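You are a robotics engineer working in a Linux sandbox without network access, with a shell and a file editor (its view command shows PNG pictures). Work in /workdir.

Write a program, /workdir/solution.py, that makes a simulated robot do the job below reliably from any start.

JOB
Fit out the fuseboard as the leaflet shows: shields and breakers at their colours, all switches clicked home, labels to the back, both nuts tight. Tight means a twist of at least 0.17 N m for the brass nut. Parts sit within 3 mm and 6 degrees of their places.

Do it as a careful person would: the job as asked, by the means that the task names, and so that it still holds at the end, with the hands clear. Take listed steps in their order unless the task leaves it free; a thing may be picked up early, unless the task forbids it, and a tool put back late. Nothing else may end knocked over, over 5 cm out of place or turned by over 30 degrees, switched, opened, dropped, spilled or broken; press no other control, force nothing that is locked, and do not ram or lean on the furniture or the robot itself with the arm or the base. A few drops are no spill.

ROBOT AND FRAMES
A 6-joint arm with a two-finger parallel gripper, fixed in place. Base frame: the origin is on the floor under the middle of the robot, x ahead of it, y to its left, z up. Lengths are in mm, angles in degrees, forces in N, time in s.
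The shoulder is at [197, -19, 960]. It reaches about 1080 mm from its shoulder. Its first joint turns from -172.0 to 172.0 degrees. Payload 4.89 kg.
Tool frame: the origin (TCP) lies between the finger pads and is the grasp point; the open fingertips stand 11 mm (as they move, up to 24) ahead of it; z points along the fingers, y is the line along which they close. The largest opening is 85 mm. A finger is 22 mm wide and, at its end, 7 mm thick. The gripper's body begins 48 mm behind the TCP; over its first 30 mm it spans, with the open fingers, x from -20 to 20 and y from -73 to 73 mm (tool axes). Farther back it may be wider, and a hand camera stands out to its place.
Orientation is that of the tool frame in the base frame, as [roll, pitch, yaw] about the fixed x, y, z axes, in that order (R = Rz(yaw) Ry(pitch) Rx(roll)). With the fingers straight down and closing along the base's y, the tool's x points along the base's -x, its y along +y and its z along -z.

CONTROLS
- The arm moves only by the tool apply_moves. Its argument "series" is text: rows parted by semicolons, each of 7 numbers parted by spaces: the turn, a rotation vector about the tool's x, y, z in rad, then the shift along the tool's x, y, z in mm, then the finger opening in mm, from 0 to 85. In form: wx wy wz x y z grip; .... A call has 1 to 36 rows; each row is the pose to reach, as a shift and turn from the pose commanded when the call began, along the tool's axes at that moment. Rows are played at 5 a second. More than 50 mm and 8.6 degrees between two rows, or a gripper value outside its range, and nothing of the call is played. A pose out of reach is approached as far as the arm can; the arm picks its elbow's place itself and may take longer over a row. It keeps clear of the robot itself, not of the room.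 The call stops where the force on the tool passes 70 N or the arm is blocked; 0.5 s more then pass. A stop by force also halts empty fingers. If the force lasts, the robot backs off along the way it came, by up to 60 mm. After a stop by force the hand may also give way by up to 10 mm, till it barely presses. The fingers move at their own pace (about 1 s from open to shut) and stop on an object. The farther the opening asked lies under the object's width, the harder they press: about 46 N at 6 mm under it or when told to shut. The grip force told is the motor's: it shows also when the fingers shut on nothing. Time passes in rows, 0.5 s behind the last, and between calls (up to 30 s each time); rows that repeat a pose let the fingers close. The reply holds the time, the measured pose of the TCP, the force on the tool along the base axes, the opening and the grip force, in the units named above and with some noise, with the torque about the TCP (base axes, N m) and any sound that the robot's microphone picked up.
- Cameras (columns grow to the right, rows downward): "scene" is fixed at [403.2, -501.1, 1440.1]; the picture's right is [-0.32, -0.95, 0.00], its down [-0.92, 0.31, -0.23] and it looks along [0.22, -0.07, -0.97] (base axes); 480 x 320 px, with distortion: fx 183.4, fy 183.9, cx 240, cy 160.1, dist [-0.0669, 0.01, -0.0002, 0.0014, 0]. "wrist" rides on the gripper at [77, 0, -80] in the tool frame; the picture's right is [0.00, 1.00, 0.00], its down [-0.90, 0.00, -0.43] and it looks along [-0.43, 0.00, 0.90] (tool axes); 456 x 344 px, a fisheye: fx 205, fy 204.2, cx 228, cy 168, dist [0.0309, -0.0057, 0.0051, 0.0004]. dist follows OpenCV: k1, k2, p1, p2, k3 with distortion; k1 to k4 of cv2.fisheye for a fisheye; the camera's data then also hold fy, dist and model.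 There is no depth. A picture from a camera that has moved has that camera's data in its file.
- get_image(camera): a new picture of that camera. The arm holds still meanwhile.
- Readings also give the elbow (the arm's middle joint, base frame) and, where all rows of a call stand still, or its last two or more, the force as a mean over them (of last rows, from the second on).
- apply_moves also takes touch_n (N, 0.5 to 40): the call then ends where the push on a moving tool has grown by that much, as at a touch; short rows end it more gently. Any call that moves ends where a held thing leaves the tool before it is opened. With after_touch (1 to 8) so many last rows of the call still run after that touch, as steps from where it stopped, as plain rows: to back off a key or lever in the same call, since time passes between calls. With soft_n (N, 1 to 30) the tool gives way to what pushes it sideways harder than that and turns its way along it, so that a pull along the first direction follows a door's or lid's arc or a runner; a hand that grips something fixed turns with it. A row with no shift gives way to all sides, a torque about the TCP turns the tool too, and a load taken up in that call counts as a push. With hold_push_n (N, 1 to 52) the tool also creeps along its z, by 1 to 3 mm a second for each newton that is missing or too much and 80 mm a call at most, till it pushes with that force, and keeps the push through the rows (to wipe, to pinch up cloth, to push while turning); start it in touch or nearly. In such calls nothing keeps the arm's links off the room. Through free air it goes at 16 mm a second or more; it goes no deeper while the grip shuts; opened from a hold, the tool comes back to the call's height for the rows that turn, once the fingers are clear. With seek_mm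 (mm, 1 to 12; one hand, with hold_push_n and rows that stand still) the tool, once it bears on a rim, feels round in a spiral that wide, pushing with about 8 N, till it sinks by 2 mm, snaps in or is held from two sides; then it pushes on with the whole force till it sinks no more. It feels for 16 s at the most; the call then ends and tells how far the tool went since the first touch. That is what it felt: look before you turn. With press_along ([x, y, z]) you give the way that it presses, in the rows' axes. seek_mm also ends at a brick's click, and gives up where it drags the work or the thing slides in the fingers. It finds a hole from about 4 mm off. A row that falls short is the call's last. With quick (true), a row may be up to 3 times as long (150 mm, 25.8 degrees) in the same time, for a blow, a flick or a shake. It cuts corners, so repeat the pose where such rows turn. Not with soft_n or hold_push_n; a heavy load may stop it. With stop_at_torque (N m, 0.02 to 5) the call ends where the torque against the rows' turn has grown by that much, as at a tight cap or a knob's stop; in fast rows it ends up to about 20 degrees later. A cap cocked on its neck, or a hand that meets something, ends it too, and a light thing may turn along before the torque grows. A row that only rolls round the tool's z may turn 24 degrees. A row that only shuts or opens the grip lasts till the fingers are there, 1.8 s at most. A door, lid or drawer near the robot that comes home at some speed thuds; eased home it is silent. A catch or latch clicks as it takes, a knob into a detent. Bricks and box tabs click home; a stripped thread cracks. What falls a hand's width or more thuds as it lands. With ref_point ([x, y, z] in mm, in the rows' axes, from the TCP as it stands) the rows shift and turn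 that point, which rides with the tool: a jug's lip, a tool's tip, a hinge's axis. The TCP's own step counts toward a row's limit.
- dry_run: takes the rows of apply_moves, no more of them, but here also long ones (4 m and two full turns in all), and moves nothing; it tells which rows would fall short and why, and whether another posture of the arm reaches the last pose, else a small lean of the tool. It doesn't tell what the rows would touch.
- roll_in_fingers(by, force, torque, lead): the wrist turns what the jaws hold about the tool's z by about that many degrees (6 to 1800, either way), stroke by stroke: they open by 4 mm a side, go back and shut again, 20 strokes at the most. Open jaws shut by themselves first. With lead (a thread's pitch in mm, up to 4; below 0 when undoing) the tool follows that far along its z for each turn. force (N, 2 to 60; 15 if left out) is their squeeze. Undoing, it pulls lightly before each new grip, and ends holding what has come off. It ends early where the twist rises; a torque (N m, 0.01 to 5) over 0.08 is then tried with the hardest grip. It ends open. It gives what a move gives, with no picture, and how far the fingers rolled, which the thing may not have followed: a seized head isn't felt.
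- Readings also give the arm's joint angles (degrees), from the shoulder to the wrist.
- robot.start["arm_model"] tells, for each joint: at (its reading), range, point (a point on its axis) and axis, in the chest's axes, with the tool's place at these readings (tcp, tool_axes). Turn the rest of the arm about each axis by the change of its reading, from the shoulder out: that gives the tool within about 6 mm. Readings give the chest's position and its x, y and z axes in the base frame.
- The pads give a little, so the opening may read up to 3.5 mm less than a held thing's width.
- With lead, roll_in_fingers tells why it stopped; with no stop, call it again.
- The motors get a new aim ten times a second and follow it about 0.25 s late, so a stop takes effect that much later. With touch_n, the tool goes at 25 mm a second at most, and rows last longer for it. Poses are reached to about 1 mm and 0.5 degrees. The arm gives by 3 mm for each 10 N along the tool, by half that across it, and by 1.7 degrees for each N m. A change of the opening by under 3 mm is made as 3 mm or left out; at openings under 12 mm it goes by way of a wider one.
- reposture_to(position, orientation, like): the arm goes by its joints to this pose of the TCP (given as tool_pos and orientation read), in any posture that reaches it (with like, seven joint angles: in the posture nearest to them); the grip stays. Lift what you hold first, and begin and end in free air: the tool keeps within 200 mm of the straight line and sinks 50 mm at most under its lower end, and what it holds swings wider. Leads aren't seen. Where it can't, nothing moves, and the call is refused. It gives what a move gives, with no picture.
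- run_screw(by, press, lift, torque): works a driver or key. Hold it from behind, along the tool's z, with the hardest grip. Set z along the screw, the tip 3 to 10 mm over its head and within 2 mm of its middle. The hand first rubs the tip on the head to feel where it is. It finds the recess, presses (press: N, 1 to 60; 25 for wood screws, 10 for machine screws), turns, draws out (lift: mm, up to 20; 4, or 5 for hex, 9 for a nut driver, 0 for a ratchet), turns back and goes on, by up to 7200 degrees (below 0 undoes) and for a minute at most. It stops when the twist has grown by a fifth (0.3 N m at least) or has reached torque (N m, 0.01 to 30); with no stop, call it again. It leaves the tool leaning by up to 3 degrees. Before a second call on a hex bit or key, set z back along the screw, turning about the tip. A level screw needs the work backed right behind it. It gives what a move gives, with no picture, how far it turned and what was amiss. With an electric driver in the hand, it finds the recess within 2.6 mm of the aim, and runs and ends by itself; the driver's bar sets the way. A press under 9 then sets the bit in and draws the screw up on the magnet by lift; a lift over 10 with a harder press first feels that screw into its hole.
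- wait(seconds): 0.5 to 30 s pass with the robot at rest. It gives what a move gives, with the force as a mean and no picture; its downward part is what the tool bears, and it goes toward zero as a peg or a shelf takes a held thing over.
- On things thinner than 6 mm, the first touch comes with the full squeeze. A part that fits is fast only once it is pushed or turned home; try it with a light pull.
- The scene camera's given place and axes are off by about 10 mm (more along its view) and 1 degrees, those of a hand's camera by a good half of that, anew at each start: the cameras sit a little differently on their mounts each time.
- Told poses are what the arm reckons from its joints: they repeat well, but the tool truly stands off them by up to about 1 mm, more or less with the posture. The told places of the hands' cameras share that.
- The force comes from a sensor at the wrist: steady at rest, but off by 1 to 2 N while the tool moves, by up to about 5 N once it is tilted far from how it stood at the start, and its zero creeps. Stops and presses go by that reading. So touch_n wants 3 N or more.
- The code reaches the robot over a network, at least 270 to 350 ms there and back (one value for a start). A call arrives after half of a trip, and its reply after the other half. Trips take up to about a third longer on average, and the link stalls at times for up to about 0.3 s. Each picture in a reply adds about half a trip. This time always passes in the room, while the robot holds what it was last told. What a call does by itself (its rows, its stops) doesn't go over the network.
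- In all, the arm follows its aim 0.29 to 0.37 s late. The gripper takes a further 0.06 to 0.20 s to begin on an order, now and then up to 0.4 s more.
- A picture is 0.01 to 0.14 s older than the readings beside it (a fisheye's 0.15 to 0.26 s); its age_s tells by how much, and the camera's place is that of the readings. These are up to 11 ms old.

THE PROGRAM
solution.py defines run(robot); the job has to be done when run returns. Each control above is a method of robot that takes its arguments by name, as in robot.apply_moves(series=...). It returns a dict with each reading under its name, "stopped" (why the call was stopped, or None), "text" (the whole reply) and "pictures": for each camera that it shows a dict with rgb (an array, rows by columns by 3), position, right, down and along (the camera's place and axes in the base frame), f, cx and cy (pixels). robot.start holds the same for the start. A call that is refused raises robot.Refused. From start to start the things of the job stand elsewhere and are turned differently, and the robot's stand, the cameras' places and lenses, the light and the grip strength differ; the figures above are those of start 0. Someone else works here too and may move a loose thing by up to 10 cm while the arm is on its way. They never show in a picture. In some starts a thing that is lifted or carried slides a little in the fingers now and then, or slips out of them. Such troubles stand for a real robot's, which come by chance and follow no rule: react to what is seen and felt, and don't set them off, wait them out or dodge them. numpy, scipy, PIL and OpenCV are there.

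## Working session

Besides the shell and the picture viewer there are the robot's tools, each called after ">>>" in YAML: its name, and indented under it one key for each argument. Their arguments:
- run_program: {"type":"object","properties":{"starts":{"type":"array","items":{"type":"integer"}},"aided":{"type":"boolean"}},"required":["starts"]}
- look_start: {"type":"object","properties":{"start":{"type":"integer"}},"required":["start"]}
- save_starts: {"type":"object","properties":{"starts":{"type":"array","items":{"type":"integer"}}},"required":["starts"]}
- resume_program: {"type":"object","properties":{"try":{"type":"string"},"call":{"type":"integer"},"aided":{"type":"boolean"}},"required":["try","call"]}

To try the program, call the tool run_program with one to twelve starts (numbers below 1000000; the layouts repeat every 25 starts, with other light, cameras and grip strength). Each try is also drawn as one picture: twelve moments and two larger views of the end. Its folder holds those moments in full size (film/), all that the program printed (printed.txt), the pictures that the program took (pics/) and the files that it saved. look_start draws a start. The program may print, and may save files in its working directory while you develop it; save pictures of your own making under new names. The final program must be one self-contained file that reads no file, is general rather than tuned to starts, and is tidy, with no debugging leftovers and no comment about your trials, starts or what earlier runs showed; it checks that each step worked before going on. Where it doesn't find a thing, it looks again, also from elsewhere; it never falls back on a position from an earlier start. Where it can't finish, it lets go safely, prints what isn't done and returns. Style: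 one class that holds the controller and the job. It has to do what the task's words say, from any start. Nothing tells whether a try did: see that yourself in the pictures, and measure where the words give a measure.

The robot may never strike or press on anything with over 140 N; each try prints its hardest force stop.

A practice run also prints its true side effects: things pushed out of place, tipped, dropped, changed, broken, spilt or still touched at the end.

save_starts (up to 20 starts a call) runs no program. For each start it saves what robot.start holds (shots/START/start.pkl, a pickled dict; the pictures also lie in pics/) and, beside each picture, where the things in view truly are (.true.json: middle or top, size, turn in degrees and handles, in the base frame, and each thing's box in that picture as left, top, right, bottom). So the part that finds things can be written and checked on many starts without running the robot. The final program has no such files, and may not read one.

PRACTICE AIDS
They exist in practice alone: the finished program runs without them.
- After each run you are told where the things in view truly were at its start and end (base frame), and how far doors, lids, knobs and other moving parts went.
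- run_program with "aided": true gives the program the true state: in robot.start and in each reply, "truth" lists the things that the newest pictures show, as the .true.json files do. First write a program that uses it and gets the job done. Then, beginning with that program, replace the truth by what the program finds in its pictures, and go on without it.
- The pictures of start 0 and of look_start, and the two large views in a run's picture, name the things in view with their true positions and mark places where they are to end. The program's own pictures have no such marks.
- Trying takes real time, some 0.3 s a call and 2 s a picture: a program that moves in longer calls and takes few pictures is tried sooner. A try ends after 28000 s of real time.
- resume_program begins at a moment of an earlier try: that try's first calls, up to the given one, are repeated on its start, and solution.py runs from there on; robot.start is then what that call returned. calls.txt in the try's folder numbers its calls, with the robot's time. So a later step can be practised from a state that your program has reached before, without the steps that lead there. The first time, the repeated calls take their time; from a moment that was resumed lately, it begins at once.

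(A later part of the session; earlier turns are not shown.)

```bash
cd /workdir/dev; cat p6_job.py | head -520
```

```text
# -------------------------------------------------------------------------------------------- job

CALIBRATION_VIEWS = (((-70, -70, 260), -90, 0), ((0, -190, 210), -90, 30), ((60, -40, 240), 0, 0), ((170, -40, 200), 0, 25),
                     ((70, -70, 260), -90, 0), ((-60, -40, 240), 180, 0), ((-170, -40, 200), 180, 25))
OVER_BOARD = ((-110, -50), (0, -70), (110, -50))
OVER_TRAY = ((-210, -20), (-340, 0), (-440, -60), (-330, -130), (-440, -200), (-310, -250), (-200, -150), (-130, -250),
             (0, -200), (130, -260), (260, -270), (390, -250), (380, -130), (250, -150), (320, -50), (180, -70))
SEARCH_POINTS = np.array([(x, y, z) for x in range(-520, 400, 8) for y in range(-256, 230, 8) for z in (5, 20, 35, 50, 70, 100)
                          if (y < 140 or x < -200) and (z < 60 or abs(x) < 170 and abs(y) < 70)])
SHIELD_SEAT, BREAKER_SEAT, MAIN_SEAT, COVER_SEAT, NUT_SEAT, COVER_RELEASE = 42.0, 59.3, 57.0, 55.3, 71.8, 87.8
# How far above its seat a part stands when it begins to go in.
ENTRY = {'shield': 5.0, 'breaker': 23.5, 'main': 14.0, 'cover': 12.0, 'nut': 11.4}
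NUT_TORQUE, ATTEMPTS, SURVEYS, SEEN = 0.25, 26, 4, 0.48


class Trouble(Exception):
    """A step went wrong; the job can go on after a new look."""


def places_to_fill():
    """The leaflet's steps in order, each with the poses in the board frame at which its part is home."""
    def place(name, shape, x, z, headings, label=None):
        return Record(name=name, shape=shape, homes=pose(turn('z', np.c_[headings]), (x, 0, z)), label=label, part=None)

    return ([place(f'{COLOURS[k]} shield', SHIELDS[k], x, SHIELD_SEAT, [0, 180]) for k, x in enumerate(POCKETS)]
            + [place(f'{COLOURS[k]} breaker', BREAKER, x, BREAKER_SEAT, [0], k) for k, x in enumerate(POCKETS)]
            + [place('main switch', MAIN, MAIN_POCKET, MAIN_SEAT, [0]), place('cover frame', COVER, 0, COVER_SEAT, [0, 180])]
            + [place(f'{side} nut', NUT, x, NUT_SEAT, np.arange(0, 360, 15)) for side, x in (('left', -STUD), ('right', STUD))])


def likely_poses(shape):
    """Groups of poses, in the board frame, to try before a search by colour."""
    if shape is COVER:
        propped = [turn('y', tilt) for tilt in (-27, -18, -9, 9, 18, 27)] + [turn('x', tilt) for tilt in (-50, -25, 25, 50)]
        attitudes = np.array([pose(R, abs(R[2]) @ (165, 49, 6) * UP) for R in propped] + [shift(0, 0, z) for z in (6, 52, 92)])
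        spots = pose(turn('z', np.arange(0, 180, 9)[:, None])[:, None],
                     [(x, y, 0) for x in range(-150, 151, 25) for y in range(-241, 60, 20)])
        return [(spots.reshape(-1, 1, 4, 4) @ attitudes).reshape(-1, 4, 4)]
    return [slot @ pose(turn('z', np.arange(0, 360, 15)[:, None, None].repeat(5, 1).reshape(-1, 1)),
                        np.tile(np.vstack([np.zeros(3), 10 * spokes(4)]), (24, 1))) for slot in slots_for(shape)]


class FuseboardJob:
    """Drives the robot, keeps track of the parts and fits them one by one."""

    def __init__(self, robot):
        self.robot = robot
        self.clicks = 0
        self.note(robot.start)
        self.aim, self.grip = self.tool, 85.0
        self.correction, self.board, self.grey = pose(), None, None
        self.places, self.loose, self.held = places_to_fill(), [], None
        self.lost_at, self.surveys, self.audit_due = None, 0, False

    # ------------------------------------------------------------------------------------- moving

    def note(self, reply):
        self.tool = pose(turn('xyz', reply['orientation']), reply['tool_pos'])
        self.gap, self.force = reply['finger_gap'], np.array(reply.get('mean force', reply['contact_force']))
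        self.clicks += any(row.startswith('heard') and ('snap' in row or 'click' in row) for row in reply['text'].split('\n'))
        return reply['stopped'] or ('out of reach' if 'out of reach' in reply['text'] else None)

    def play(self, poses, **options):
        """Move through tool poses. Tells why the robot stopped short, if it did."""
        rows = [row for a, b in zip([self.aim] + list(poses), poses) for row in line(a, b, 45, 8.2)]
        for first in range(0, len(rows), 36):
            steps = untwist(inv(self.aim) @ np.array(rows[first:first + 36]))
            series = '; '.join(' '.join(f'{v:.5f}' for v in (*np.radians(step[3:]), *step[:3], self.grip)) for step in steps)
            stopped = self.note(self.robot.apply_moves(series=series, **options))
            self.aim = self.tool if stopped else rows[first:first + 36][-1]
            if stopped and self.held and 'left the tool' in stopped:
                self.lose_hold()
            if stopped:
                return stopped
        return None

    def glide(self, poses):
        """Move through free air, where the measured pose also keeps the commanded one true."""
        stopped = self.play(list(poses) + [poses[-1]])
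        if stopped:
            raise Trouble(stopped)
        mm, degrees = apart(self.aim, self.tool)
        self.aim = self.aim @ twist((1 if mm > 2.5 or degrees > 1.5 else 0.3) * untwist(inv(self.aim) @ self.tool))

    def feel(self, goal, force, slow=0.0):
        """Move straight to a pose, the last stretch slowly, until a touch. Tells whether there was one."""
        start, way = self.aim, goal[:3, 3] - self.aim[:3, 3]
        direction = way / (norm(way) + 1e-9)
        brake = moved(goal, -min(slow, norm(way)) * direction)
        stopped = self.play(line(start, brake, 5, 2) + line(brake, goal, 1.5) + [goal], touch_n=force)
        if stopped and "row's line" in stopped:
            self.aim = moved(goal, dot(self.tool[:3, 3] - goal[:3, 3], direction) * direction)
        return bool(stopped)

    def seek(self, force, width):
        """Press down and feel round for the hole."""
        down = [float(v) for v in -self.aim[2, :3]]
        self.play([self.aim] * 3, hold_push_n=force, seek_mm=width, press_along=down)
        self.aim = self.tool

        self.grip = min(opening, 85.0)
        self.play([self.aim])

    def travel(self, goal):
        """Go to a pose, high enough to pass over everything."""
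        boxes = np.vstack([finger_boxes(min(self.grip, self.gap), max(self.grip, self.gap)), HAND_BODY])
        if self.held:
            corners = corners_of(placed(inv(self.held.hold), self.held.part.shape.boxes)).reshape(-1, 3)
            boxes = np.vstack([boxes, box(*zip(corners.min(0), corners.max(0)))])
        obstacles = self.obstacles(self.held and self.held.part)
        track = track_for(self.aim, goal, boxes, obstacles)
        if track is None:
            raise Trouble('no clear way for the arm')
        if self.held:
            track = kept_low(track, self.aim, goal, boxes, np.vstack([obstacles, placed(self.board, LOW_THINGS)]))
        self.glide([track[0], *track[::2], track[-1], goal])

    def swing(self, goal):
        """Go to a pose high over the bench by the joints' straight way."""
        self.glide(joint_line(joints_for(self.aim), joints_for(within_reach(goal))))

    # ------------------------------------------------------------------------------------- seeing

    def look(self):
        view = view_of(self.robot.get_image(camera='wrist')['pictures']['wrist'], self.correction,
                       self.gap + (4 if self.held else 0))
        if self.board is not None:
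            self.grey = prepare(view, self.board, self.grey).grey
        return view

    def find_board(self):
        """Look round for the board and calibrate the camera on it. Gives two views over it."""
        first = np.clip(heading_of(self.tool[:3, 3] - ARM_ROOT), -80, 45)
        for bearing in (first, -60, -85, -30, 0, 35, -70, -45):
            seen = []
            for side in (0, 70):
                self.swing(pose(turn('z', bearing), ARM_ROOT) @ camera_at((440, side, 220), 180, 15))
                seen.append(spot_board(self.look()))
                if seen[-1] is None:
                    break
            if seen[-1] is None or apart(*seen)[0] > 40:
                continue
            views = []
            for place in CALIBRATION_VIEWS:
                self.swing(level(seen[0]) @ camera_at(*place))
                views.append(self.look())
            sightings = [(view, spot_board(view)) for view in views]
            sightings = [(view, T) for view, T in sightings if T is not None and apart(T, seen[0])[0] < 70]
            if len(sightings) < 3:
                continue
            board, correction = rough_calibration(sightings)
            for view in views:
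                view.camera = view.told @ correction
            board, correction, share = calibrate(views, board, correction, (5, 4, 3, 2, 2, 2))
            if share > 0.75:
                self.board, self.correction = board, correction
                self.grey = prepare(views[0], board, None).grey
                return [views[0], prepare(views[4], board, self.grey)]
        raise Trouble('the board is not to be seen')

    def refit_board(self, views):
        """The tray lies loose on the bench: keep the board's pose up to date."""
        board, share = fit_edges(views, self.board, BOARD, blocks_of(self.things()), (4, 3, 2, 1.5, 1.5),
                                 (1, 1, 0.01, 0.002, 0.002, 0.3))
        if share > 0.45:
            for place in self.places:
                if place.part:
                    place.part.pose = board @ inv(self.board) @ place.part.pose
            self.board = board

    def things(self, *left_out):
        fitted = [place.part for place in self.places if place.part]
        return [thing for thing in self.loose + fitted if not any(thing is other for other in left_out)]

    def obstacles(self, *left_out):
        return np.vstack([furniture(self.board), blocks_of(self.things(*left_out))])

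    def survey(self, spots, height=220):
        """Views from above some spots of the tray."""
        views, self.grip = [], 85.0
        for x, y in spots:
            self.travel(within_reach(self.board @ camera_at((x, y, height), -90)))
            views.append(self.look())
        return views

    def track(self, part, views):
        """Bring a part's pose up to date. Tells whether the views show it."""
        found = follow(views, self.board, part.shape, self.things(part), part.pose)
        if found.quality > SEEN:
            part.pose = found.pose
            if part.shape is BREAKER:
                part.label = 0.3 * part.label + label_of(views, part, self.things(part))
        return found.quality > SEEN

    def forget(self, part):
        self.loose, self.lost_at = [thing for thing in self.loose if thing is not part], part.pose[:3, 3]

    def take_stock(self, views, points):
        """Check on the loose parts that the views cover, and search them for those that are missing."""
        for part in list(self.loose):
            near = [view for view in nearest_views(views, part.pose[:3, 3], 4) if apart(view.camera, part.pose)[0] < 300]
            if len(near) > 1 and not self.track(part, near):
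                self.forget(part)
        for shape in (COVER, BREAKER, MAIN, *SHIELDS, NUT):
            missing = sum(place.shape is shape for place in self.places) - sum(thing.shape is shape for thing in self.things())
            likely = [self.board @ poses for poses in likely_poses(shape)] if missing else []
            for part in search(views, self.board, shape, self.things(), points, likely, missing):
                part.failed, part.doubted, part.fast = [], None, False
                part.label = label_of(views, part, self.things()) if shape is BREAKER else None
                self.loose.append(part)

    def hunt(self):
        """Look for missing parts where one was last seen, or else all over the tray from new spots.
        A missing cover may be propped up, so the hand then keeps higher."""
        points, lost_at, self.lost_at = apply(self.board, SEARCH_POINTS), self.lost_at, None
        if lost_at is not None:
            middle = np.clip(apply(inv(self.board), lost_at)[:2], (-400, -170), (320, 60))
            spots, points = middle + (0, -45) + 85 * spokes(5)[:, :2], points[norm((points - lost_at)[:, :2], axis=1) < 170]
        else:
            self.surveys += 1
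            spots = OVER_BOARD + OVER_TRAY + 35 * spokes(5)[2 * self.surveys % 5, :2]
        self.take_stock(self.survey(spots, 220 if any(thing.shape is COVER for thing in self.things()) else 290), points)
        self.lost_at = None

    def part_for(self, place):
        """The loose part that is meant for a place, if it is known."""
        home = self.board @ place.homes[0]
        parts = sorted((part for part in self.loose if part.shape is place.shape), key=lambda part: apart(home, part.pose)[0])
        if place.label is None or not parts:
            return parts[0] if parts else None
        labels = [other.label for other in self.places if other.label is not None and not other.part]
        shares = np.array([part.label[labels] / (part.label.sum() + 0.5) for part in parts])
        return next((parts[row] for row, column in zip(*linear_sum_assignment(shares, maximize=True))
                     if labels[column] == place.label), None)

    def inspect(self, part):
        """Look at a part and its neighbours closely, from two sides."""
        views, self.grip = [], 85.0
        sides = [(25, -110), (25, 110)] if part.shape is COVER else [(12, -55), (-12, 55)]
        for vantage in vantages(self.board, part.pose[:3, 3], self.aim, self.obstacles(), sides):
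            self.travel(vantage)
            views.append(self.look())
        if not views or not self.track(part, views):
            self.forget(part)
            raise Trouble(f'a {part.shape.kind} is not where it was')
        if part.shape.kind in ('shield', 'nut'):
            part.pose = face_checked(views, part, self.things(part))
        for other in self.loose:
            if other is not part and apart(other.pose, part.pose)[0] < 90 and not self.track(other, views):
                self.forget(other)
        return views

    def board_in_sight(self):
        """Whether no loose or missing part can be hiding the fitted ones."""
        corners = apply(inv(self.board), corners_of(blocks_of(self.loose)).reshape(-1, 3))
        return len(self.things()) == len(self.places) and not inside(corners, box(165, 45, (30, 200))).any()

    def audit(self):
        """Look over the fitted parts, and take up again any that does not show in its place."""
        self.audit_due = False
        views = self.survey(OVER_BOARD)
        self.refit_board(views)
        for place, above in itertools.zip_longest(self.places, self.places[6:12]):
            part = place.part
            if not part or above and above.part:
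                continue
            if self.track(part, views) and self.at_home(part, place):
                part.pose = self.home_near(part.pose, place)
            else:
                place.part = None
                self.loose.append(part)

    def home_near(self, T, place):
        homes = self.board @ place.homes
        return homes[apart(homes, T)[1].argmin()]

    def offset(self, part, place):
        """How far a part is from its nearest home: sideways, upwards and by its turn."""
        step = untwist(inv(self.home_near(part.pose, place)) @ part.pose)
        return norm(step[:2]), step[2], lean(part.pose[:3, 2]) if part.shape is NUT else norm(step[3:])

    def at_home(self, part, place):
        sideways, height, degrees = self.offset(part, place)
        return sideways < 2.8 and abs(height) < 2.8 and degrees < (12 if part.shape is NUT else 5.5)

    def engaged(self, part, place):
        """Whether a switch or nut is on its way home already, and only wants pressing or turning."""
        sideways, height, degrees = self.offset(part, place)
        return part.shape.kind in ('breaker', 'main', 'nut') and sideways < 3.5 and -4 < height < 9 and degrees < 14

    # ----------------------------------------------------------------------------------- handling

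    def move_aside(self, other, part, place, least):
        """A move that takes another part away from a part and its place; or None."""
        shunned = (part.pose[:3, 3], apply(self.board, place.homes[0, :3, 3]))
        return plan_aside(other, shunned, self.board, blocks_of(self.things(other)), least)

    def next_move(self, part, place):
        """The next move towards getting a part to its place, which may be to clear another out of the way; or None."""
        homes = self.board @ shift(0, 0, COVER_RELEASE - COVER_SEAT if part.shape is COVER else 0) @ place.homes
        nearness = [min(apart(part.pose, other.pose)[0], apart(homes[0], other.pose)[0]) for other in self.loose]
        neighbours = [self.loose[k] for k in np.argsort(nearness)
                      if self.loose[k] is not part and nearness[k] < 100 + part.shape.boxes[0, 3]]
        for least in (1.2, 0.0, -1.5):
            move = plan(part, homes, self.board, blocks_of(self.things(part)), least)
            for other in neighbours:
                move = move or (plan(part, homes, self.board, blocks_of(self.things(part, other)), least)
                                and self.move_aside(other, part, place, least))
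            if move:
                return move
        part.failed = []
        return next(filter(None, (self.move_aside(other, part, place, 0.0) for other in neighbours)), None)

    def straighten(self, part, views):
        """Turn a part that offers no grasp, by closing the fingers across its corners."""
        move = skew_grasp(part, self.obstacles(part))
        if move is None:
            self.forget(part)
            raise Trouble(f'no grasp for a {part.shape.kind}')
        self.pick(move, views)
        move.width = self.gap
        self.feel(moved(self.aim, 30 * UP), 18)
        self.set_down()

    def pick(self, move, views):
        """Close the fingers on a part, after a last look that it is still there."""
        part, self.grip = move.part, move.opening
        self.travel(backed_off(part.pose @ move.hold))
        views = views + [self.look()]
        others = self.things(part)
        last = follow(views[-1:], self.board, part.shape, others, part.pose)
        now, then = (project(views[-1], apply(T, part.shape.boxes[0, :3])) for T in (last.pose, part.pose))
        confirmed = part.doubted is not None and apart(part.doubted, part.pose)[0] < 2.5
        if not confirmed and (last.quality < SEEN - 0.1 or norm(now - then) > 4):
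            part.doubted = part.pose
            raise Trouble(f'a {part.shape.kind} seems to have moved')
        part.pose = settle(views, part.pose, part.shape, np.vstack([placed(self.board, FIXED), blocks_of(others)]))
        grasp = part.pose @ move.hold
        self.glide([backed_off(grasp, STANDOFF - 10)])
        self.feel(grasp, 5, 4)
        if apart(self.tool, grasp)[0] < 4:
            self.set_grip(0)
            if move.narrowest < self.gap < move.width + 3:
                self.held = move
                return
        part.failed.append(grasp)
        self.let_go(move.opening)
        raise Trouble(f'the grasp on a {part.shape.kind} failed')

    def let_go(self, opening):
        """Open the fingers and draw the hand back."""
        self.set_grip(opening)
        self.held = None
        self.glide([backed_off(self.aim, 15), backed_off(self.aim, 50)])

    def lose_hold(self):
        move, self.held, self.audit_due = self.held, None, True
        move.part.pose = self.tool @ inv(move.hold)
        self.forget(move.part)
        raise Trouble(f'a {move.part.shape.kind} slipped out of the fingers')

    def still_held(self):
        move = self.held
        move.part.pose = self.tool @ inv(move.hold)
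        if self.gap < min(move.width - 11, 0.6 * move.width):
            self.lose_hold()

    def bring_over(self, move, height):
        """Carry the held part over its rest, see how it sits in the fingers, and line it up."""
        part = move.part
        for _ in range(3):
            self.travel(moved(move.rest, height * UP) @ move.hold)
            self.still_held()
            view = self.look()
            found = follow_in_hand(view, self.board, part.shape, self.things(part), view.tool @ inv(move.hold))
            if found.quality < SEEN - 0.18:
                raise Trouble(f'a {part.shape.kind} sits badly in the fingers')
            mm, degrees = apart(view.tool @ inv(move.hold), found.pose)
            part.pose, move.hold = found.pose, inv(found.pose) @ view.tool
            if move.seats:
                rest = inv(self.board) @ move.rest
                self.refit_board([view])
                move.rest = self.board @ rest
            if mm < 4 and degrees < 5:
                break
        if hand_room((move.rest @ move.hold)[None], move.boxes, self.obstacles(part))[0] < -2.5:
            raise Trouble(f'a {part.shape.kind} has shifted too far in the fingers')
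        self.glide([moved(move.rest, (height - 8) * UP) @ move.hold])

    def height_over(self, move):
        """How far the held part is above its rest."""
        self.still_held()
        return move.part.pose[2, 3] - move.rest[2, 3]

    def strayed(self, move):
        """Whether feeling round has taken the held part away from its rest."""
        self.still_held()
        return norm((move.part.pose - move.rest)[:2, 3]) > 5

    def lower(self, move, entry, short=0.0):
        """Lower the held part until it bears, feeling for the hole if it stops on a rim.
        It should get to within a short way of its rest."""
        for _ in range(3):
            self.bring_over(move, entry + 24)
            beyond = 3 if entry else 8
            self.feel(moved(move.rest, (short - beyond) * UP) @ move.hold, 4, entry + 3 - short + beyond)
            if entry and short + 2.8 < self.height_over(move) < entry + 4:
                self.seek(8, 4)
            if self.height_over(move) < short + 2.8 and not self.strayed(move):
                return
            self.feel(moved(self.aim, 12 * UP), 25)
        raise Trouble(f'a {move.part.shape.kind} does not go down')

    def set_down(self):
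        """Put the held part down on a free spot of the mat, as it hangs in the fingers."""
        move, obstacles = self.held, self.obstacles(self.held.part)
        if move.part.shape is COVER:
            rests = self.board @ pose(turn('z', [[0], [180]]), (0, -161, 6))
        else:
            rests = mat_rests(self.board, move.part, [self.board[:3, :3].T @ move.part.pose[:3, :3]], obstacles)
        tools = rests @ move.hold
        room = hand_room(pose(EYE, 15 * UP) @ tools, move.boxes, obstacles, 12.0) - apart(self.aim, tools)[1] / 30
        goal = tools[room.argmax()] if len(tools) else self.aim
        self.travel(moved(goal, 40 * UP))
        self.feel(moved(goal, -15 * UP), 4, 35)
        self.still_held()
        self.let_go(self.gap + 14)

    def click_home(self, part):
        """Press a switch down until it clicks: by its ends, and if the pads slip, with a fingertip."""
        clicks, start = self.clicks, self.aim
        for depth in range(8, 29, 4):
            goal = moved(start, -depth * UP)
            if self.play(line(self.aim, goal, 2) + [goal] * 2) or self.clicks > clicks or self.force[2] > 36:
                break
        self.glide([moved(self.aim, (self.tool[2, 3] - self.aim[2, 3]) * UP)])
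        part.fast = self.clicks > clicks
        if not part.fast:
            resting = self.force[2]
            self.play([moved(self.aim, 2.5 * UP)] * 4)
            part.fast = self.force[2] < min(resting, 0) - 3.5
            self.play([moved(self.aim, -2.5 * UP)] * 2)
        self.let_go(self.held.opening)
        if not part.fast:
            body = part.shape.boxes[0]
            self.touch_with_tips(apply(part.pose, (0, 7, body[2] + body[5])))
            for force in (40, 52):
                if self.clicks == clicks:
                    self.play([self.aim] * 10, hold_push_n=force)
            self.aim, part.fast = self.tool, self.clicks > clicks
            self.glide([moved(self.aim, 50 * UP)])

    def touch_with_tips(self, point):
        """Bring the shut fingertips down on a point."""
        headings = heading_of(self.board[:3, 0]) + np.c_[[0, 180]]
        tools = pose(turn('z', headings) @ FINGERS_DOWN, point + fingertip(0) * UP)
        tool = tools[np.nan_to_num(abs(joints_for(tools)[:, 5]), nan=999).argmin()]
        self.grip = 0.0
        self.travel(moved(tool, 25 * UP))
        if not self.feel(moved(tool, -8 * UP), 4, 14):
            self.glide([moved(tool, 30 * UP)])
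            raise Trouble('the fingertips met nothing')

    def tighten(self, move):
        """Run a nut down its stud until it is tight."""
        self.seek(6, 3)
        if self.strayed(move):
            raise Trouble('a nut has missed its stud')
        for _ in range(6):
            stopped = self.note(self.robot.roll_in_fingers(by=1800, force=15, torque=NUT_TORQUE, lead=1.0))
            self.aim = self.tool
            if stopped:
                move.part.fast = 'twist' in stopped
                break
        self.let_go(move.opening)

    def ease_cover(self, cover):
        """A cover that hangs on top of a stud is rubbed about with the fingertips until it drops."""
        ends = apply(cover.pose, [(x, 0, 6) for x in (-135, 135)])
        self.touch_with_tips(ends[ends[:, 2].argmax()])
        self.seek(5, 5)
        self.glide([moved(self.aim, 60 * UP)])

    def fasten(self, move, place):
        part = move.part
        part.pose = self.home_near(move.rest, place)
        if part.shape is NUT:
            self.tighten(move)
        elif part.shape in (BREAKER, MAIN):
            self.click_home(part)
        else:
            self.let_go(move.width + 7)

    def carry_out(self, move, place):
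        """Lift the held part and put it where the move says."""
        part, kind = move.part, move.part.shape.kind
        grasp, stuck = part.pose @ move.hold, self.feel(moved(self.aim, (14 + ENTRY[kind]) * UP), 18)
        self.still_held()
        if stuck:
            part.failed.append(grasp)
            self.let_go(move.opening)
            raise Trouble(f'a {kind} is stuck')
        part.failed, part.fast = [], False
        if move.seats:
            self.lower(move, ENTRY[kind], {'nut': 5.4, 'breaker': 1.5, 'main': 1.5, 'cover': 2.0}.get(kind, 0.0))
            self.fasten(move, place)
        else:
            self.lower(move, ENTRY[kind] if move.slotted else 0.0)
            self.let_go(move.opening)

    # -------------------------------------------------------------------------------------- the job

    def advance(self, place):
        """Look at a place's part, and either see it home or take it one move nearer."""
        part = self.part_for(place)
        if part is None:
            return self.hunt()
```

```bash
cd /workdir/dev; sed -n 520,620p p6_job.py; cat p5_planning.py
```

```text
            return self.hunt()
        views = self.inspect(part)
        if part is not self.part_for(place):
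            return None
        sideways, height, _ = self.offset(part, place)
        if self.at_home(part, place) and (part.fast or part.shape.kind in ('shield', 'cover')):
            self.loose, place.part = [thing for thing in self.loose if thing is not part], part
            part.pose, self.surveys = self.home_near(part.pose, place), 0
            self.audit_due |= place.name in ('white shield', 'main switch', 'right nut')
        elif part.shape is COVER and sideways < 6 and 0 < height < 30:
            self.ease_cover(part)
        elif self.engaged(part, place):
            part.pose = moved(self.home_near(part.pose, place), height * UP)
            move = best_move(part, SEATING[part.shape.kind], part.pose[None], np.zeros(1), furniture(self.board),
                             blocks_of(self.things(part)), -1.5)
            if move is None:
                raise Trouble(f'no grasp for the {place.name}')
            self.pick(move, views)
            self.feel(moved(self.aim, -(height + 1) * UP), 4, 10)
            self.fasten(move, place)
        else:
            move = self.next_move(part, place)
            if move and move.part is not part:
                part, blocked, views = move.part, part, self.inspect(move.part)
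                move = self.move_aside(part, blocked, place, 1.2) or self.move_aside(part, blocked, place, -1.5)
            if move is None:
                return self.straighten(part, views)
            self.pick(move, views)
            self.carry_out(move, place)
        return None

    def recover(self):
        """After trouble: get the hand free and empty."""
        try:
            self.play([moved(self.aim, 15 * UP)] * 3, touch_n=20)
            if self.held:
                self.still_held()
                self.set_down()
        except Trouble as trouble:
            print(f'Trouble: {trouble}')
        if not self.held:
            self.play([moved(self.aim, 30 * UP)] * 2)

    def work(self):
        views = self.find_board()
        self.take_stock(views + self.survey(OVER_TRAY), apply(self.board, SEARCH_POINTS))
        attempts = {place.name: 0 for place in self.places}
        while self.audit_due or not all(place.part for place in self.places):
            place = next((place for place in self.places if not place.part), self.places[-1])
            attempts[place.name] += 1
            if attempts[place.name] > ATTEMPTS or self.surveys >= SURVEYS and self.part_for(place) is None:
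                return
            try:
                if self.held:
                    self.recover()
                elif self.lost_at is not None:
                    self.hunt()
                elif self.audit_due and self.board_in_sight():
                    self.audit()
                else:
                    self.advance(place)
            except (Trouble, self.robot.Refused) as trouble:
                print(f'Trouble: {trouble}')
                self.recover()

    def withdraw(self):
        """Put down whatever is still held, and take the hand clear of the work."""
        if self.held:
            self.feel(moved(self.aim, -150 * UP), 4)
            self.let_go(self.gap + 14)
        self.grip = 85.0
        self.travel(within_reach(self.board @ camera_at((0, -200, 300), -90)))

    def run(self):
        try:
            self.work()
            self.withdraw()
        except (Trouble, self.robot.Refused) as trouble:
            print(f'Trouble: {trouble}')
        undone = [place.name for place in self.places if not place.part]
        print('Not done: ' + ', '.join(undone) if undone else 'The fuseboard is fitted out.')


def run(robot):
    FuseboardJob(robot).run()


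# --------------------------------------------------------------------------------------- planning

# What the hand has to keep out of besides the job's things: the table top, the neighbours on the
# bench to the left of the tray and behind it, and the leaflet that leans behind the board.
BENCH = np.array([box(900, 600, (-60, TABLE)), box((-515, -426), (3, 115), (TABLE, 12)),
                  box((-700, -515), (-5, 105), (TABLE, 25)), box((-700, -555), (-20, 110), (TABLE, 150)),
                  box((-700, -210), (300, 450), (TABLE, 330))])
LEAFLET_FOOT, LEAFLET = pose(turn('x', -15), (10, 135, TABLE)), box(215, (0, 120), (0, 340))[None]
LOW_THINGS = box(900, 600, (TABLE, 26))[None]
BOARD_FRONT = np.array([(x, -52, BOARD_TOP) for x in (-100, 0, 100)])
STANDOFF, MOST_LEAN, AMPLE, HEADROOM = 65.0, 62.0, 6.0, 14.0
HAND_BODY = np.vstack([PALM + (0, 0, 0, 2, 2, 2), CAMERA_CASE + (0, 0, 0, 4, 4, 4)])
OPEN_HAND = np.vstack([finger_boxes(85), HAND_BODY])
HALF_TURNS = pose(turn('z', [[0], [180]]))


def furniture(board):
    return np.vstack([placed(board, np.vstack([FIXED, BENCH])), placed(board @ LEAFLET_FOOT, LEAFLET)])


def separation(a, b):
    """How far apart paired blocks are at the least; below zero where they overlap."""
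    own, theirs = a[:, 6:].reshape(-1, 3, 3), b[:, 6:].reshape(-1, 3, 3)
    across = np.cross(own[:, :, None], theirs[:, None]).reshape(-1, 9, 3)
    axes = np.concatenate([own, theirs, across / np.maximum(norm(across, axis=2, keepdims=True), 1e-3)], 1)
    spans = sum((abs(axes @ frame.swapaxes(1, 2)) @ half[..., None])[..., 0]
                for frame, half in ((own, a[:, 3:6]), (theirs, b[:, 3:6])))
    gaps = abs(axes @ (a[:, :3] - b[:, :3])[..., None])[..., 0] - spans
    return np.where(dot(axes, axes) > 0.9, gaps, -np.inf).max(1)


def room_of(stacks, obstacles, enough=AMPLE):
    """How far each stack of blocks keeps from the obstacles, up to what is enough."""
    blocks = stacks.reshape(-1, 15).astype(np.float32)
    room, radius = np.full(len(blocks), enough, np.float32), norm(blocks[:, 3:6], axis=1) + enough
    for obstacle in obstacles.astype(np.float32):
        outside = np.maximum(abs((blocks[:, :3] - obstacle[:3]) @ obstacle[6:].reshape(3, 3).T) - obstacle[3:6], 0)
        near = np.flatnonzero(np.einsum('ij,ij->i', outside, outside) < radius ** 2)
        if len(near):
            room[near] = np.minimum(room[near], separation(blocks[near], np.broadcast_to(obstacle, (len(near), 15))))
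    return room.reshape(stacks.shape[:2]).min(1)


def hand_room(tools, boxes, obstacles, enough=AMPLE):
    """The room that the hand and the arm have at some tool poses; far below zero where one is out of reach."""
    joints = joints_for(tools)
    reached, room = allowed(joints), np.full(len(tools), -99.0)
    links = arm_chain(joints[reached])[1]
    arm = np.concatenate([links, np.broadcast_to(np.r_[45, 45, 45, EYE.ravel()], links.shape[:2] + (12,))], -1)
    hand = placed(tools[reached], np.broadcast_to(boxes, (len(tools),) + boxes.shape[-2:])[reached])
    room[reached] = room_of(np.concatenate([hand, arm], 1), obstacles, enough)
    return room


def backed_off(tools, mm=STANDOFF):
    return tools @ shift(0, 0, -mm)


def ease_at(tools, boxes, obstacles, least):
    """How easy some grasps are, by the hand's lean and its room there and on the way;
    minus infinity where it has less room than the least."""
    leaning = lean(-tools[:, :3, 2])
    room = np.where(leaning < MOST_LEAN, AMPLE, -99.0)
    for mm in (0, STANDOFF / 3, STANDOFF):
        free = np.flatnonzero(room >= least)
        for some in np.array_split(free, len(free) // 1000 + 1):
            room[some] = np.minimum(room[some], hand_room(backed_off(tools[some], mm), boxes[some], obstacles))
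    return np.where(room >= least, 0.6 * room - (leaning / 35) ** 2, -np.inf)


def promise_of(holds, shape, rests, least):
    """For each rest and hold, the ease that the ground under the part allows at best."""
    ups, index = np.unique(rests[:, 2, :3].round(3), axis=0, return_inverse=True)
    hand, own = corners_of(placed(holds.pose, holds.boxes)), corners_of(placed(pose(), shape.boxes))
    room = np.minimum((hand @ ups.T).min((1, 2)) - (own @ ups.T).min((0, 1)), AMPLE)
    leaning = np.degrees(np.arccos(np.clip(-holds.pose[:, :3, 2] @ ups.T, -1, 1)))
    return np.where((room >= least) & (leaning < MOST_LEAN), 0.6 * room - (leaning / 35) ** 2, -np.inf).T[index.ravel()]


def ease_table(holds, shape, rests, obstacles, least):
    """For each rest and hold, how easy it is."""
    ease = promise_of(holds, shape, rests, least)
    rest, hold = np.nonzero(np.isfinite(ease))
    ease[rest, hold] = ease_at(rests[rest] @ holds.pose[hold], holds.boxes[hold], obstacles, least)
    return ease


def some_of(holds, chosen):
    return Record(**{name: column[chosen] for name, column in vars(holds).items()})


def hold_table(rows):
    """Ways to hold a part: the tool's pose in the part's frame, the width gripped, the opening to
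    come and go with, the boxes that the hand then fills, and how good a hold it is."""
    poses, width, opening, merit = (np.array(column) for column in zip(*rows))
    boxes = {key: np.vstack([finger_boxes(*key), HAND_BODY]) for key in set(zip(width, opening))}
    return Record(pose=poses, width=width, opening=opening, merit=merit,
                  boxes=np.array([boxes[key] for key in zip(width, opening)]))


def seating_holds(width, tips, headings=(0, 180), spots=((0, 0),), spare=(16, 9)):
    """Holds from straight above some spots, with the fingertips at one of some heights on the part."""
    return hold_table([(pose(turn('z', heading) @ FINGERS_DOWN, (x, y, tip + fingertip(width))), width, width + extra,
                        0.1 * extra - rank - abs(x) / 15) for heading, (x, y), (rank, tip), extra
                       in itertools.product(headings, spots, enumerate(tips), spare)])


def free_holds(shape, pinches, least_area):
    """Holds from all round. A pinch is a frame and a box in it that the pads take by its faces along y."""
    pad = np.array([(x, 0, -z) for x in (-9, -4.5, 0, 4.5, 9) for z in range(2, 36, 3)])
    rows = []
    for rank, frame, solid in pinches:
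        width, size = 2 * solid[4], norm(solid[[3, 5]])
        ways = pose(turn('y', np.arange(0, 360, 15)[:, None]), solid[:3])
        slides = pose(EYE, [(x, 0, z) for x in (-7, 0, 7) for z in np.arange(4 - size, size, size / 6)])
        tips = (ways[:, None] @ slides).reshape(-1, 4, 4)
        touch = inside(apply(tips, pad), solid)
        area = 13.5 * touch.sum(1)
        tips, touch, area = tips[area >= least_area], touch[area >= least_area], area[area >= least_area]
        off_centre = norm((apply(tips, pad) * touch[..., None]).sum(1) / touch.sum(1)[:, None] - solid[:3], axis=1)
        merit = np.minimum(area / least_area, 2.5) - off_centre / 8 - rank
        for extra, flip in itertools.product((16, 9), HALF_TURNS):
            tools = backed_off(pose(frame) @ tips @ flip, fingertip(width))
            room = np.minimum(room_of(placed(tools, finger_boxes(width + extra)), placed(pose(), shape.boxes[shape is NUT:])),
                              room_of(placed(tools, HAND_BODY), placed(pose(), shape.boxes)))
            rows += [(tool, width, width + extra, value + 0.1 * extra) for tool, value in zip(tools[room > 2], merit[room > 2])]
    return hold_table(rows)


def box_pinches(shape):
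    """By the ends or the sides of the body. A shield also by its faces; a switch from its toggle to
    between its blades, or at worst by its blades."""
    body = shape.boxes[0]
    pinches = [(0, EYE, body), (0.5, turn('z', 90), body[[0, 1, 2, 4, 3, 5]])]
    if shape.kind == 'shield':
        pinches.append((1, turn('x', 90), body[[0, 1, 2, 3, 5, 4]]))
    else:
        toggle, _, (_, y, z, wide, thick, long) = shape.boxes[1:]
        pinches.append((1, turn('x', 90), box(body[3], (body[2] - body[5], toggle[2] + toggle[5]), 12)))
        pinches += [(rank, EYE, box(wide, span, (z - long, z + long - 4)))
                    for rank, span in ((4, y + thick), (5, around(y, thick)), (5, around(-y, thick)))]
    return pinches


COVER_GRIPS = list(itertools.product((0, -35, 35, -70, 70), (-38.85, 38.85)))
SEATING = {'shield': seating_holds(58, [0]), 'breaker': seating_holds(52, [7.5, 13]), 'main': seating_holds(52, [9, 16]),
           'nut': seating_holds(24.6, [-3.5], range(0, 360, 15)),
           'cover': seating_holds(20.3, [-1], spots=COVER_GRIPS, spare=(22, 12))}
HANDLING = {shape.kind: free_holds(shape, box_pinches(shape), area)
            for shape, area in ((SHIELDS[0], 130), (BREAKER, 170), (MAIN, 220))}
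HANDLING['nut'] = free_holds(NUT, [(0, EYE, box(2.2, 12.3, (-6.2, 10.5))), (2, turn('x', 90), box(7, 10.5, 7))], 40)


TWINS = {kind: pose(turn('z', np.arange(0, 360, step)[:, None]))
         for kind, step in (('shield', 180), ('breaker', 360), ('main', 360), ('nut', 15))}
UPSIDE_DOWN = [turn('y', 180)]
STEADY = {'shield': STANDING + ON_SIDE[:1] + UPSIDE_DOWN, 'nut': STANDING + ON_SIDE[:1] + UPSIDE_DOWN,
          'breaker': ON_SIDE + ON_END, 'main': ON_SIDE + ON_END}


def thinned(holds, shape):
    """Enough holds to look ahead with: of those that differ only by a slide or the opening, the best
    for each set of stances in which it keeps off the ground."""
    body = Record(boxes=shape.boxes[:2 if shape is NUT else 1])
    holds = some_of(holds, np.argsort(0.3 * (holds.opening - holds.width) - holds.merit))
    clear = np.isfinite(promise_of(holds, body, pose(STANDING + STEADY[shape.kind]), 2.0))
    keys = np.c_[np.rint(20 * holds.pose[:, :3, :3]).reshape(-1, 9), holds.width, clear.T].astype(int)
    return some_of(holds, np.unique(keys, axis=0, return_index=True)[1])


def best_move(part, holds, rests, worth, fixed, others, least, twins=pose()[None]):
    """The best way to take a part and put it at one of some rests, which each have their worth; or None.
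    The twins are the turns that leave the part looking the same."""
    lifted = placed(pose(EYE, np.outer((8, 18, 30), UP)) @ part.pose, part.shape.boxes)
    if not np.isfinite(worth).any() or room_of(lifted, others).min() < least - 4.5:
        return None
    obstacles, picks = np.vstack([fixed, others]), part.pose @ twins[:, None] @ holds.pose
    taking = holds.merit + np.array([ease_at(tools, holds.boxes, obstacles, least) for tools in picks])
    for tried in part.failed:
        mm, degrees = apart(tried, picks.reshape(-1, 4, 4))
        taking.ravel()[(mm < 5) & (degrees < 20)] = -np.inf
    twin, free = np.nonzero(np.isfinite(taking))
    holds, picks = some_of(holds, free), picks[twin, free]
    mm, degrees = apart(part.pose, rests)
    merit = taking[twin, free] + (worth - mm / 250 - degrees / 45 * (part.shape is COVER))[:, None]
    hope = merit + promise_of(holds, part.shape, rests, least)
    order = np.argsort(-hope, axis=None)[:np.isfinite(hope).sum()]
    for batch in (order[:600], order[600:5000:5], order[5000::len(order) // 2000 + 1]):
        rest, hold = np.unravel_index(batch, hope.shape)
        puts = rests[rest] @ holds.pose[hold]
        wrist, before = joints_for(puts)[:, 5], joints_for(picks[hold])[:, 5]
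        value = merit[rest, hold] + ease_at(puts, holds.boxes[hold], obstacles, least)
        if np.isfinite(value).any():
            k = np.nanargmax(value - (abs(wrist - before) + abs(wrist) / 2) / 150)
            grip, hold = inv(part.pose) @ picks[hold[k]], some_of(holds, hold[k])
            return Record(part=part, rest=puts[k] @ inv(grip), hold=grip, width=hold.width, opening=hold.opening,
                          narrowest=hold.width - (10 if abs(grip[2, 1]) > 0.9 else 3.5), boxes=hold.boxes, seats=False)
    return None


def slots_for(shape):
    """Where a switch stands in a rack or its holder, in the board frame."""
    spots = {'breaker': [(x + dx, y, RACK_TOP) for x, y in RACKS for dx in (-60, 0, 60)], 'main': [(*HOLDER, HOLDER_TOP)]}
    return pose(EYE, np.reshape(spots.get(shape.kind, []), (-1, 3)) + (shape.boxes[0, 5] - shape.boxes[0, 2]) * UP)


def mat_rests(board, part, stances, obstacles, shunned=()):
    """Poses of a part in some stances on a few free spots of the mat and on the front of the board,
    each at 24 headings. The spots keep away from the shunned points."""
    spots = apply(board, [(x, y, 0) for x in range(-330, 331, 12) for y in range(-195, 62, 12)])
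    probes = placed(pose(EYE, spots + 20 * UP), box(0, 0, 12)[None])
    room = room_of(probes, obstacles[obstacles[:, 2] + obstacles[:, 5] > board[2, 3] + 2], 70.0)
    for point in shunned:
        room[norm(spots - point, axis=1) < 140] = 0
    rating = np.where(room > part.shape.boxes[0, 3:].max() + 10, room - norm(spots - part.pose[:3, 3], axis=1) / 30, -np.inf)
    spots = np.vstack([best_of(pose(EYE, spots), rating, 5, 50).reshape(-1, 4, 4),
                       pose(EYE, apply(board, BOARD_FRONT[:0 if shunned else None]))])
    rotations = board[:3, :3] @ turn('z', np.arange(0, 360, 15)[:, None]) @ np.array(stances)[:, None]
    stood = pose(rotations) @ shift(*-part.shape.boxes[0, :3])
    stood[..., 2, 3] -= corners_of(placed(stood, part.shape.boxes))[..., 2].min((-1, -2))
    return (spots[:, None, None] @ stood).reshape(-1, 4, 4)


def vacancy(shape, rests, obstacles, least=-1.5):
    """Zero for each rest that a part can be let down into, else minus infinity."""
    lowered = placed(pose(EYE, np.outer((4, 20, 40), UP))[:, None] @ rests, shape.boxes[:2])
    return np.where(room_of(np.hstack(lowered), obstacles) > least, 0.0, -np.inf)


def staging_for(part, board, fixed, others, shunned=()):
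    """The rests at which a part can be left for a while, what each is worth in itself, and which of them
    are slots. Also, for each, itself and the rests that the part may turn to when it is let go."""
    slots = (board @ slots_for(part.shape)[:, None] @ HALF_TURNS).reshape(-1, 4, 4)
    lying = mat_rests(board, part, STEADY[part.shape.kind], np.vstack([fixed, others]), shunned)
    rests, index = np.vstack([lying, slots]), np.arange(len(lying) + len(slots))
    slotted = index >= len(lying)
    worth = np.r_[vacancy(part.shape, lying, np.vstack([fixed, others]), 3.5) - (lying[:, 2, 3] - board[2, 3]) / 25,
                  vacancy(part.shape, slots, others)]
    beside = [np.where(slotted, index, index // 24 * 24 + (index + step) % 24) for step in (-1, 0, 1)]
    return Record(rests=rests, worth=worth, slotted=slotted, beside=np.array(beside))


def staged_move(part, staging, worth, fixed, others, least):
    """The best move to a staging rest that differs from how the part lies; or None."""
    twins, holds = TWINS[part.shape.kind], HANDLING[part.shape.kind]
    change = norm((staging.rests[:, None] - part.pose @ twins)[..., :3, :] * (35, 35, 35, 1), axis=(2, 3)).min(1)
    wanted = np.isfinite(worth) & (change > 30)
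    move = best_move(part, holds, staging.rests[wanted], worth[wanted], fixed, others, least, twins)
    if move:
        move.slotted = (apart(move.rest, staging.rests[staging.slotted])[0] < 1).any()
    return move


def plan(part, homes, board, others, least):
    """The first of the fewest moves that bring a part to one of its homes; or None. It works back from
    the homes: a rest is worth as much as the best move on from there."""
    fixed, shape = furniture(board), part.shape
    obstacles, holds, goals, worth = np.vstack([fixed, others]), SEATING[shape.kind], homes, vacancy(shape, homes, others)
    move = best_move(part, holds, homes, worth, fixed, others, least)
    if move:
        move.seats = True
    if move or shape is COVER:
        return move
    handling = HANDLING[shape.kind]
    if all(np.isinf(ease_at(T @ handling.pose, handling.boxes, obstacles, least)).all() for T in part.pose @ TWINS[shape.kind]):
        return None
    staging = staging_for(part, board, fixed, others)
    vacant = np.isfinite(staging.worth)
    for _ in range(3):
        useful = np.isfinite(worth)
        onward = holds.merit + (ease_table(holds, shape, goals[useful], obstacles, least) + worth[useful, None]).max(0, initial=-np.inf)
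        holds, onward = some_of(holds, np.isfinite(onward)), onward[np.isfinite(onward)]
        worth = staging.worth.copy()
        worth[vacant] += (ease_table(holds, shape, staging.rests[vacant], obstacles, least) + onward).max(1, initial=-np.inf)
        goals, worth, holds = staging.rests, worth[staging.beside].min(0), thinned(handling, shape)
        move = staged_move(part, staging, worth, fixed, others, least)
        if move:
            return move
    return None


def plan_aside(part, shunned, board, others, least):
    """A move that takes a part away from some points, upright if that can be; or None."""
    if part.shape is COVER:
        return None
    fixed = furniture(board)
    staging = staging_for(part, board, fixed, others, shunned)
    away = norm(staging.rests[:, None, :3, 3] - shunned, axis=2).min(1, initial=140)
    return staged_move(part, staging, staging.worth + 4 * staging.rests[:, 2, 2] + away / 15, fixed, others, least)


def skew_grasp(part, obstacles):
    """A hold from above across a part's corners, for closing on it to turn it square to the fingers; or None."""
    corners, rows = corners_of(placed(part.pose, part.shape.boxes)).reshape(-1, 3), []
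    middle = apply(part.pose, part.shape.boxes[0, :3])
    for heading, tilt, depth in itertools.product(range(0, 360, 10), range(-20, 21, 10), (-2, 4)):
        axes = turn('z', heading) @ FINGERS_DOWN @ turn('y', tilt)
        across = (corners - middle) @ axes[:, 1]
        width = min(np.ptp(across), 77.0)
        tool = pose(axes, middle) @ shift(0, across.min() + width / 2, depth - fingertip(width))
        rows.append((inv(part.pose) @ tool, width, width + 8, depth / 4 - width / 10))
    holds = hold_table(rows)
    value = holds.merit + ease_at(part.pose @ holds.pose, holds.boxes, obstacles, 0.5)
    if np.isinf(value).all():
        return None
    hold = some_of(holds, value.argmax())
    return Record(part=part, rest=part.pose, hold=hold.pose, width=hold.width, narrowest=10.0, opening=hold.opening,
                  boxes=hold.boxes)


def within_reach(T):
    """The pose, drawn in towards the robot or swung to its front as far as the arm needs."""
    inward, swing = np.indices((26, 13)).reshape(2, -1, 1)
    swung = pose(turn('z', swing), ARM_ROOT) @ shift(*-ARM_ROOT)
    options = swung @ pose(EYE, inward / 100 * (ARM_ROOT - T[:3, 3]) * (1, 1, 0)) @ T
    return options[np.where(allowed(joints_for(options)), (inward + 1.7 * swing)[:, 0], np.inf).argmin()]


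def track_for(start, goal, boxes, obstacles):
    """Tool poses on a level track from above the start to above the goal, high enough to be clear; or None."""
    best = (-1.0, None)
    for rise in (0, 25, 50, 80, 120, 170, 230):
        top = max(start[2, 3], goal[2, 3]) + rise
        first, last = (within_reach(moved(T, (top - T[2, 3]) * UP)) for T in (start, goal))
        ends = joints_for(np.array([first, last]))
        if np.isnan(ends).any():
            continue
        count = max(len(joint_line(*ends)), int(norm(last[:3, 3] - first[:3, 3]) / 36) + 1)
        shares = np.linspace(0, 1, 2 * count + 1)[:, None]
        joints = ends[0] + shares * (ends[1] - ends[0])
        joints[:, 0] = np.maximum(joints[:, 0], swing_limit(joints) + 0.01)
        curved = arm_chain(joints)[0]
        straight = pose(curved[:, :3, :3], first[:3, 3] + shares * (last[:3, 3] - first[:3, 3]))
        for track in (straight, curved):
            room = hand_room(track[1:], boxes, obstacles, HEADROOM).min()
            if room > best[0] and abs(np.diff(joints_for(track[1:]), axis=0)).max() < 25:
                best = (room, track)
            if best[0] >= HEADROOM:
                return best[1]
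    return best[1]


def kept_low(track, start, goal, boxes, obstacles):
    """A track let down wherever there is room, so that a part that slips has not far to fall."""
    sinks, index = pose(EYE, np.outer(np.arange(8, 200, 8), -UP)), np.arange(len(track))
    room = hand_room((sinks[:, None] @ track).reshape(-1, 4, 4), boxes, obstacles, HEADROOM).reshape(len(sinks), -1)
    free = 8.0 * np.cumprod(room >= HEADROOM, 0).sum(0)
    free[[0, -1]] = np.minimum(free[[0, -1]], track[[0, -1], 2, 3] - (start[2, 3], goal[2, 3]))
    drop = (free + 12 * np.maximum(abs(index - index[:, None]) - 1, 0)).min(1)
    return pose(EYE, np.outer(drop, -UP)) @ track


def vantages(board, point, near, obstacles, sides):
    """Tool poses, not far in the joints from a given one, whose camera looks down on a point from some sides."""
    options = np.array([[camera_at(point + turn('z', heading) @ (0.18 * height + ahead, side, height), heading, tilt)
                         for ahead, side in sides] for height in (170, 205, 250, 300) for tilt in (0, 15)
                        for heading in heading_of(board[:3, 0]) + np.arange(0, 360, 30)])
    room = hand_room(options.reshape(-1, 4, 4), OPEN_HAND, obstacles, 15.0).reshape(options.shape[:2]).min(1)
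    effort = abs(joints_for(options[:, 0]) - joints_for(near)).max(1) + 5 * lean(-options[:, 0, :3, 2]) + 2 * options[:, 0, 2, 3]
    return list(options[np.where(room > 12, effort, np.inf).argmin()]) if room.max() > 12 else []
```

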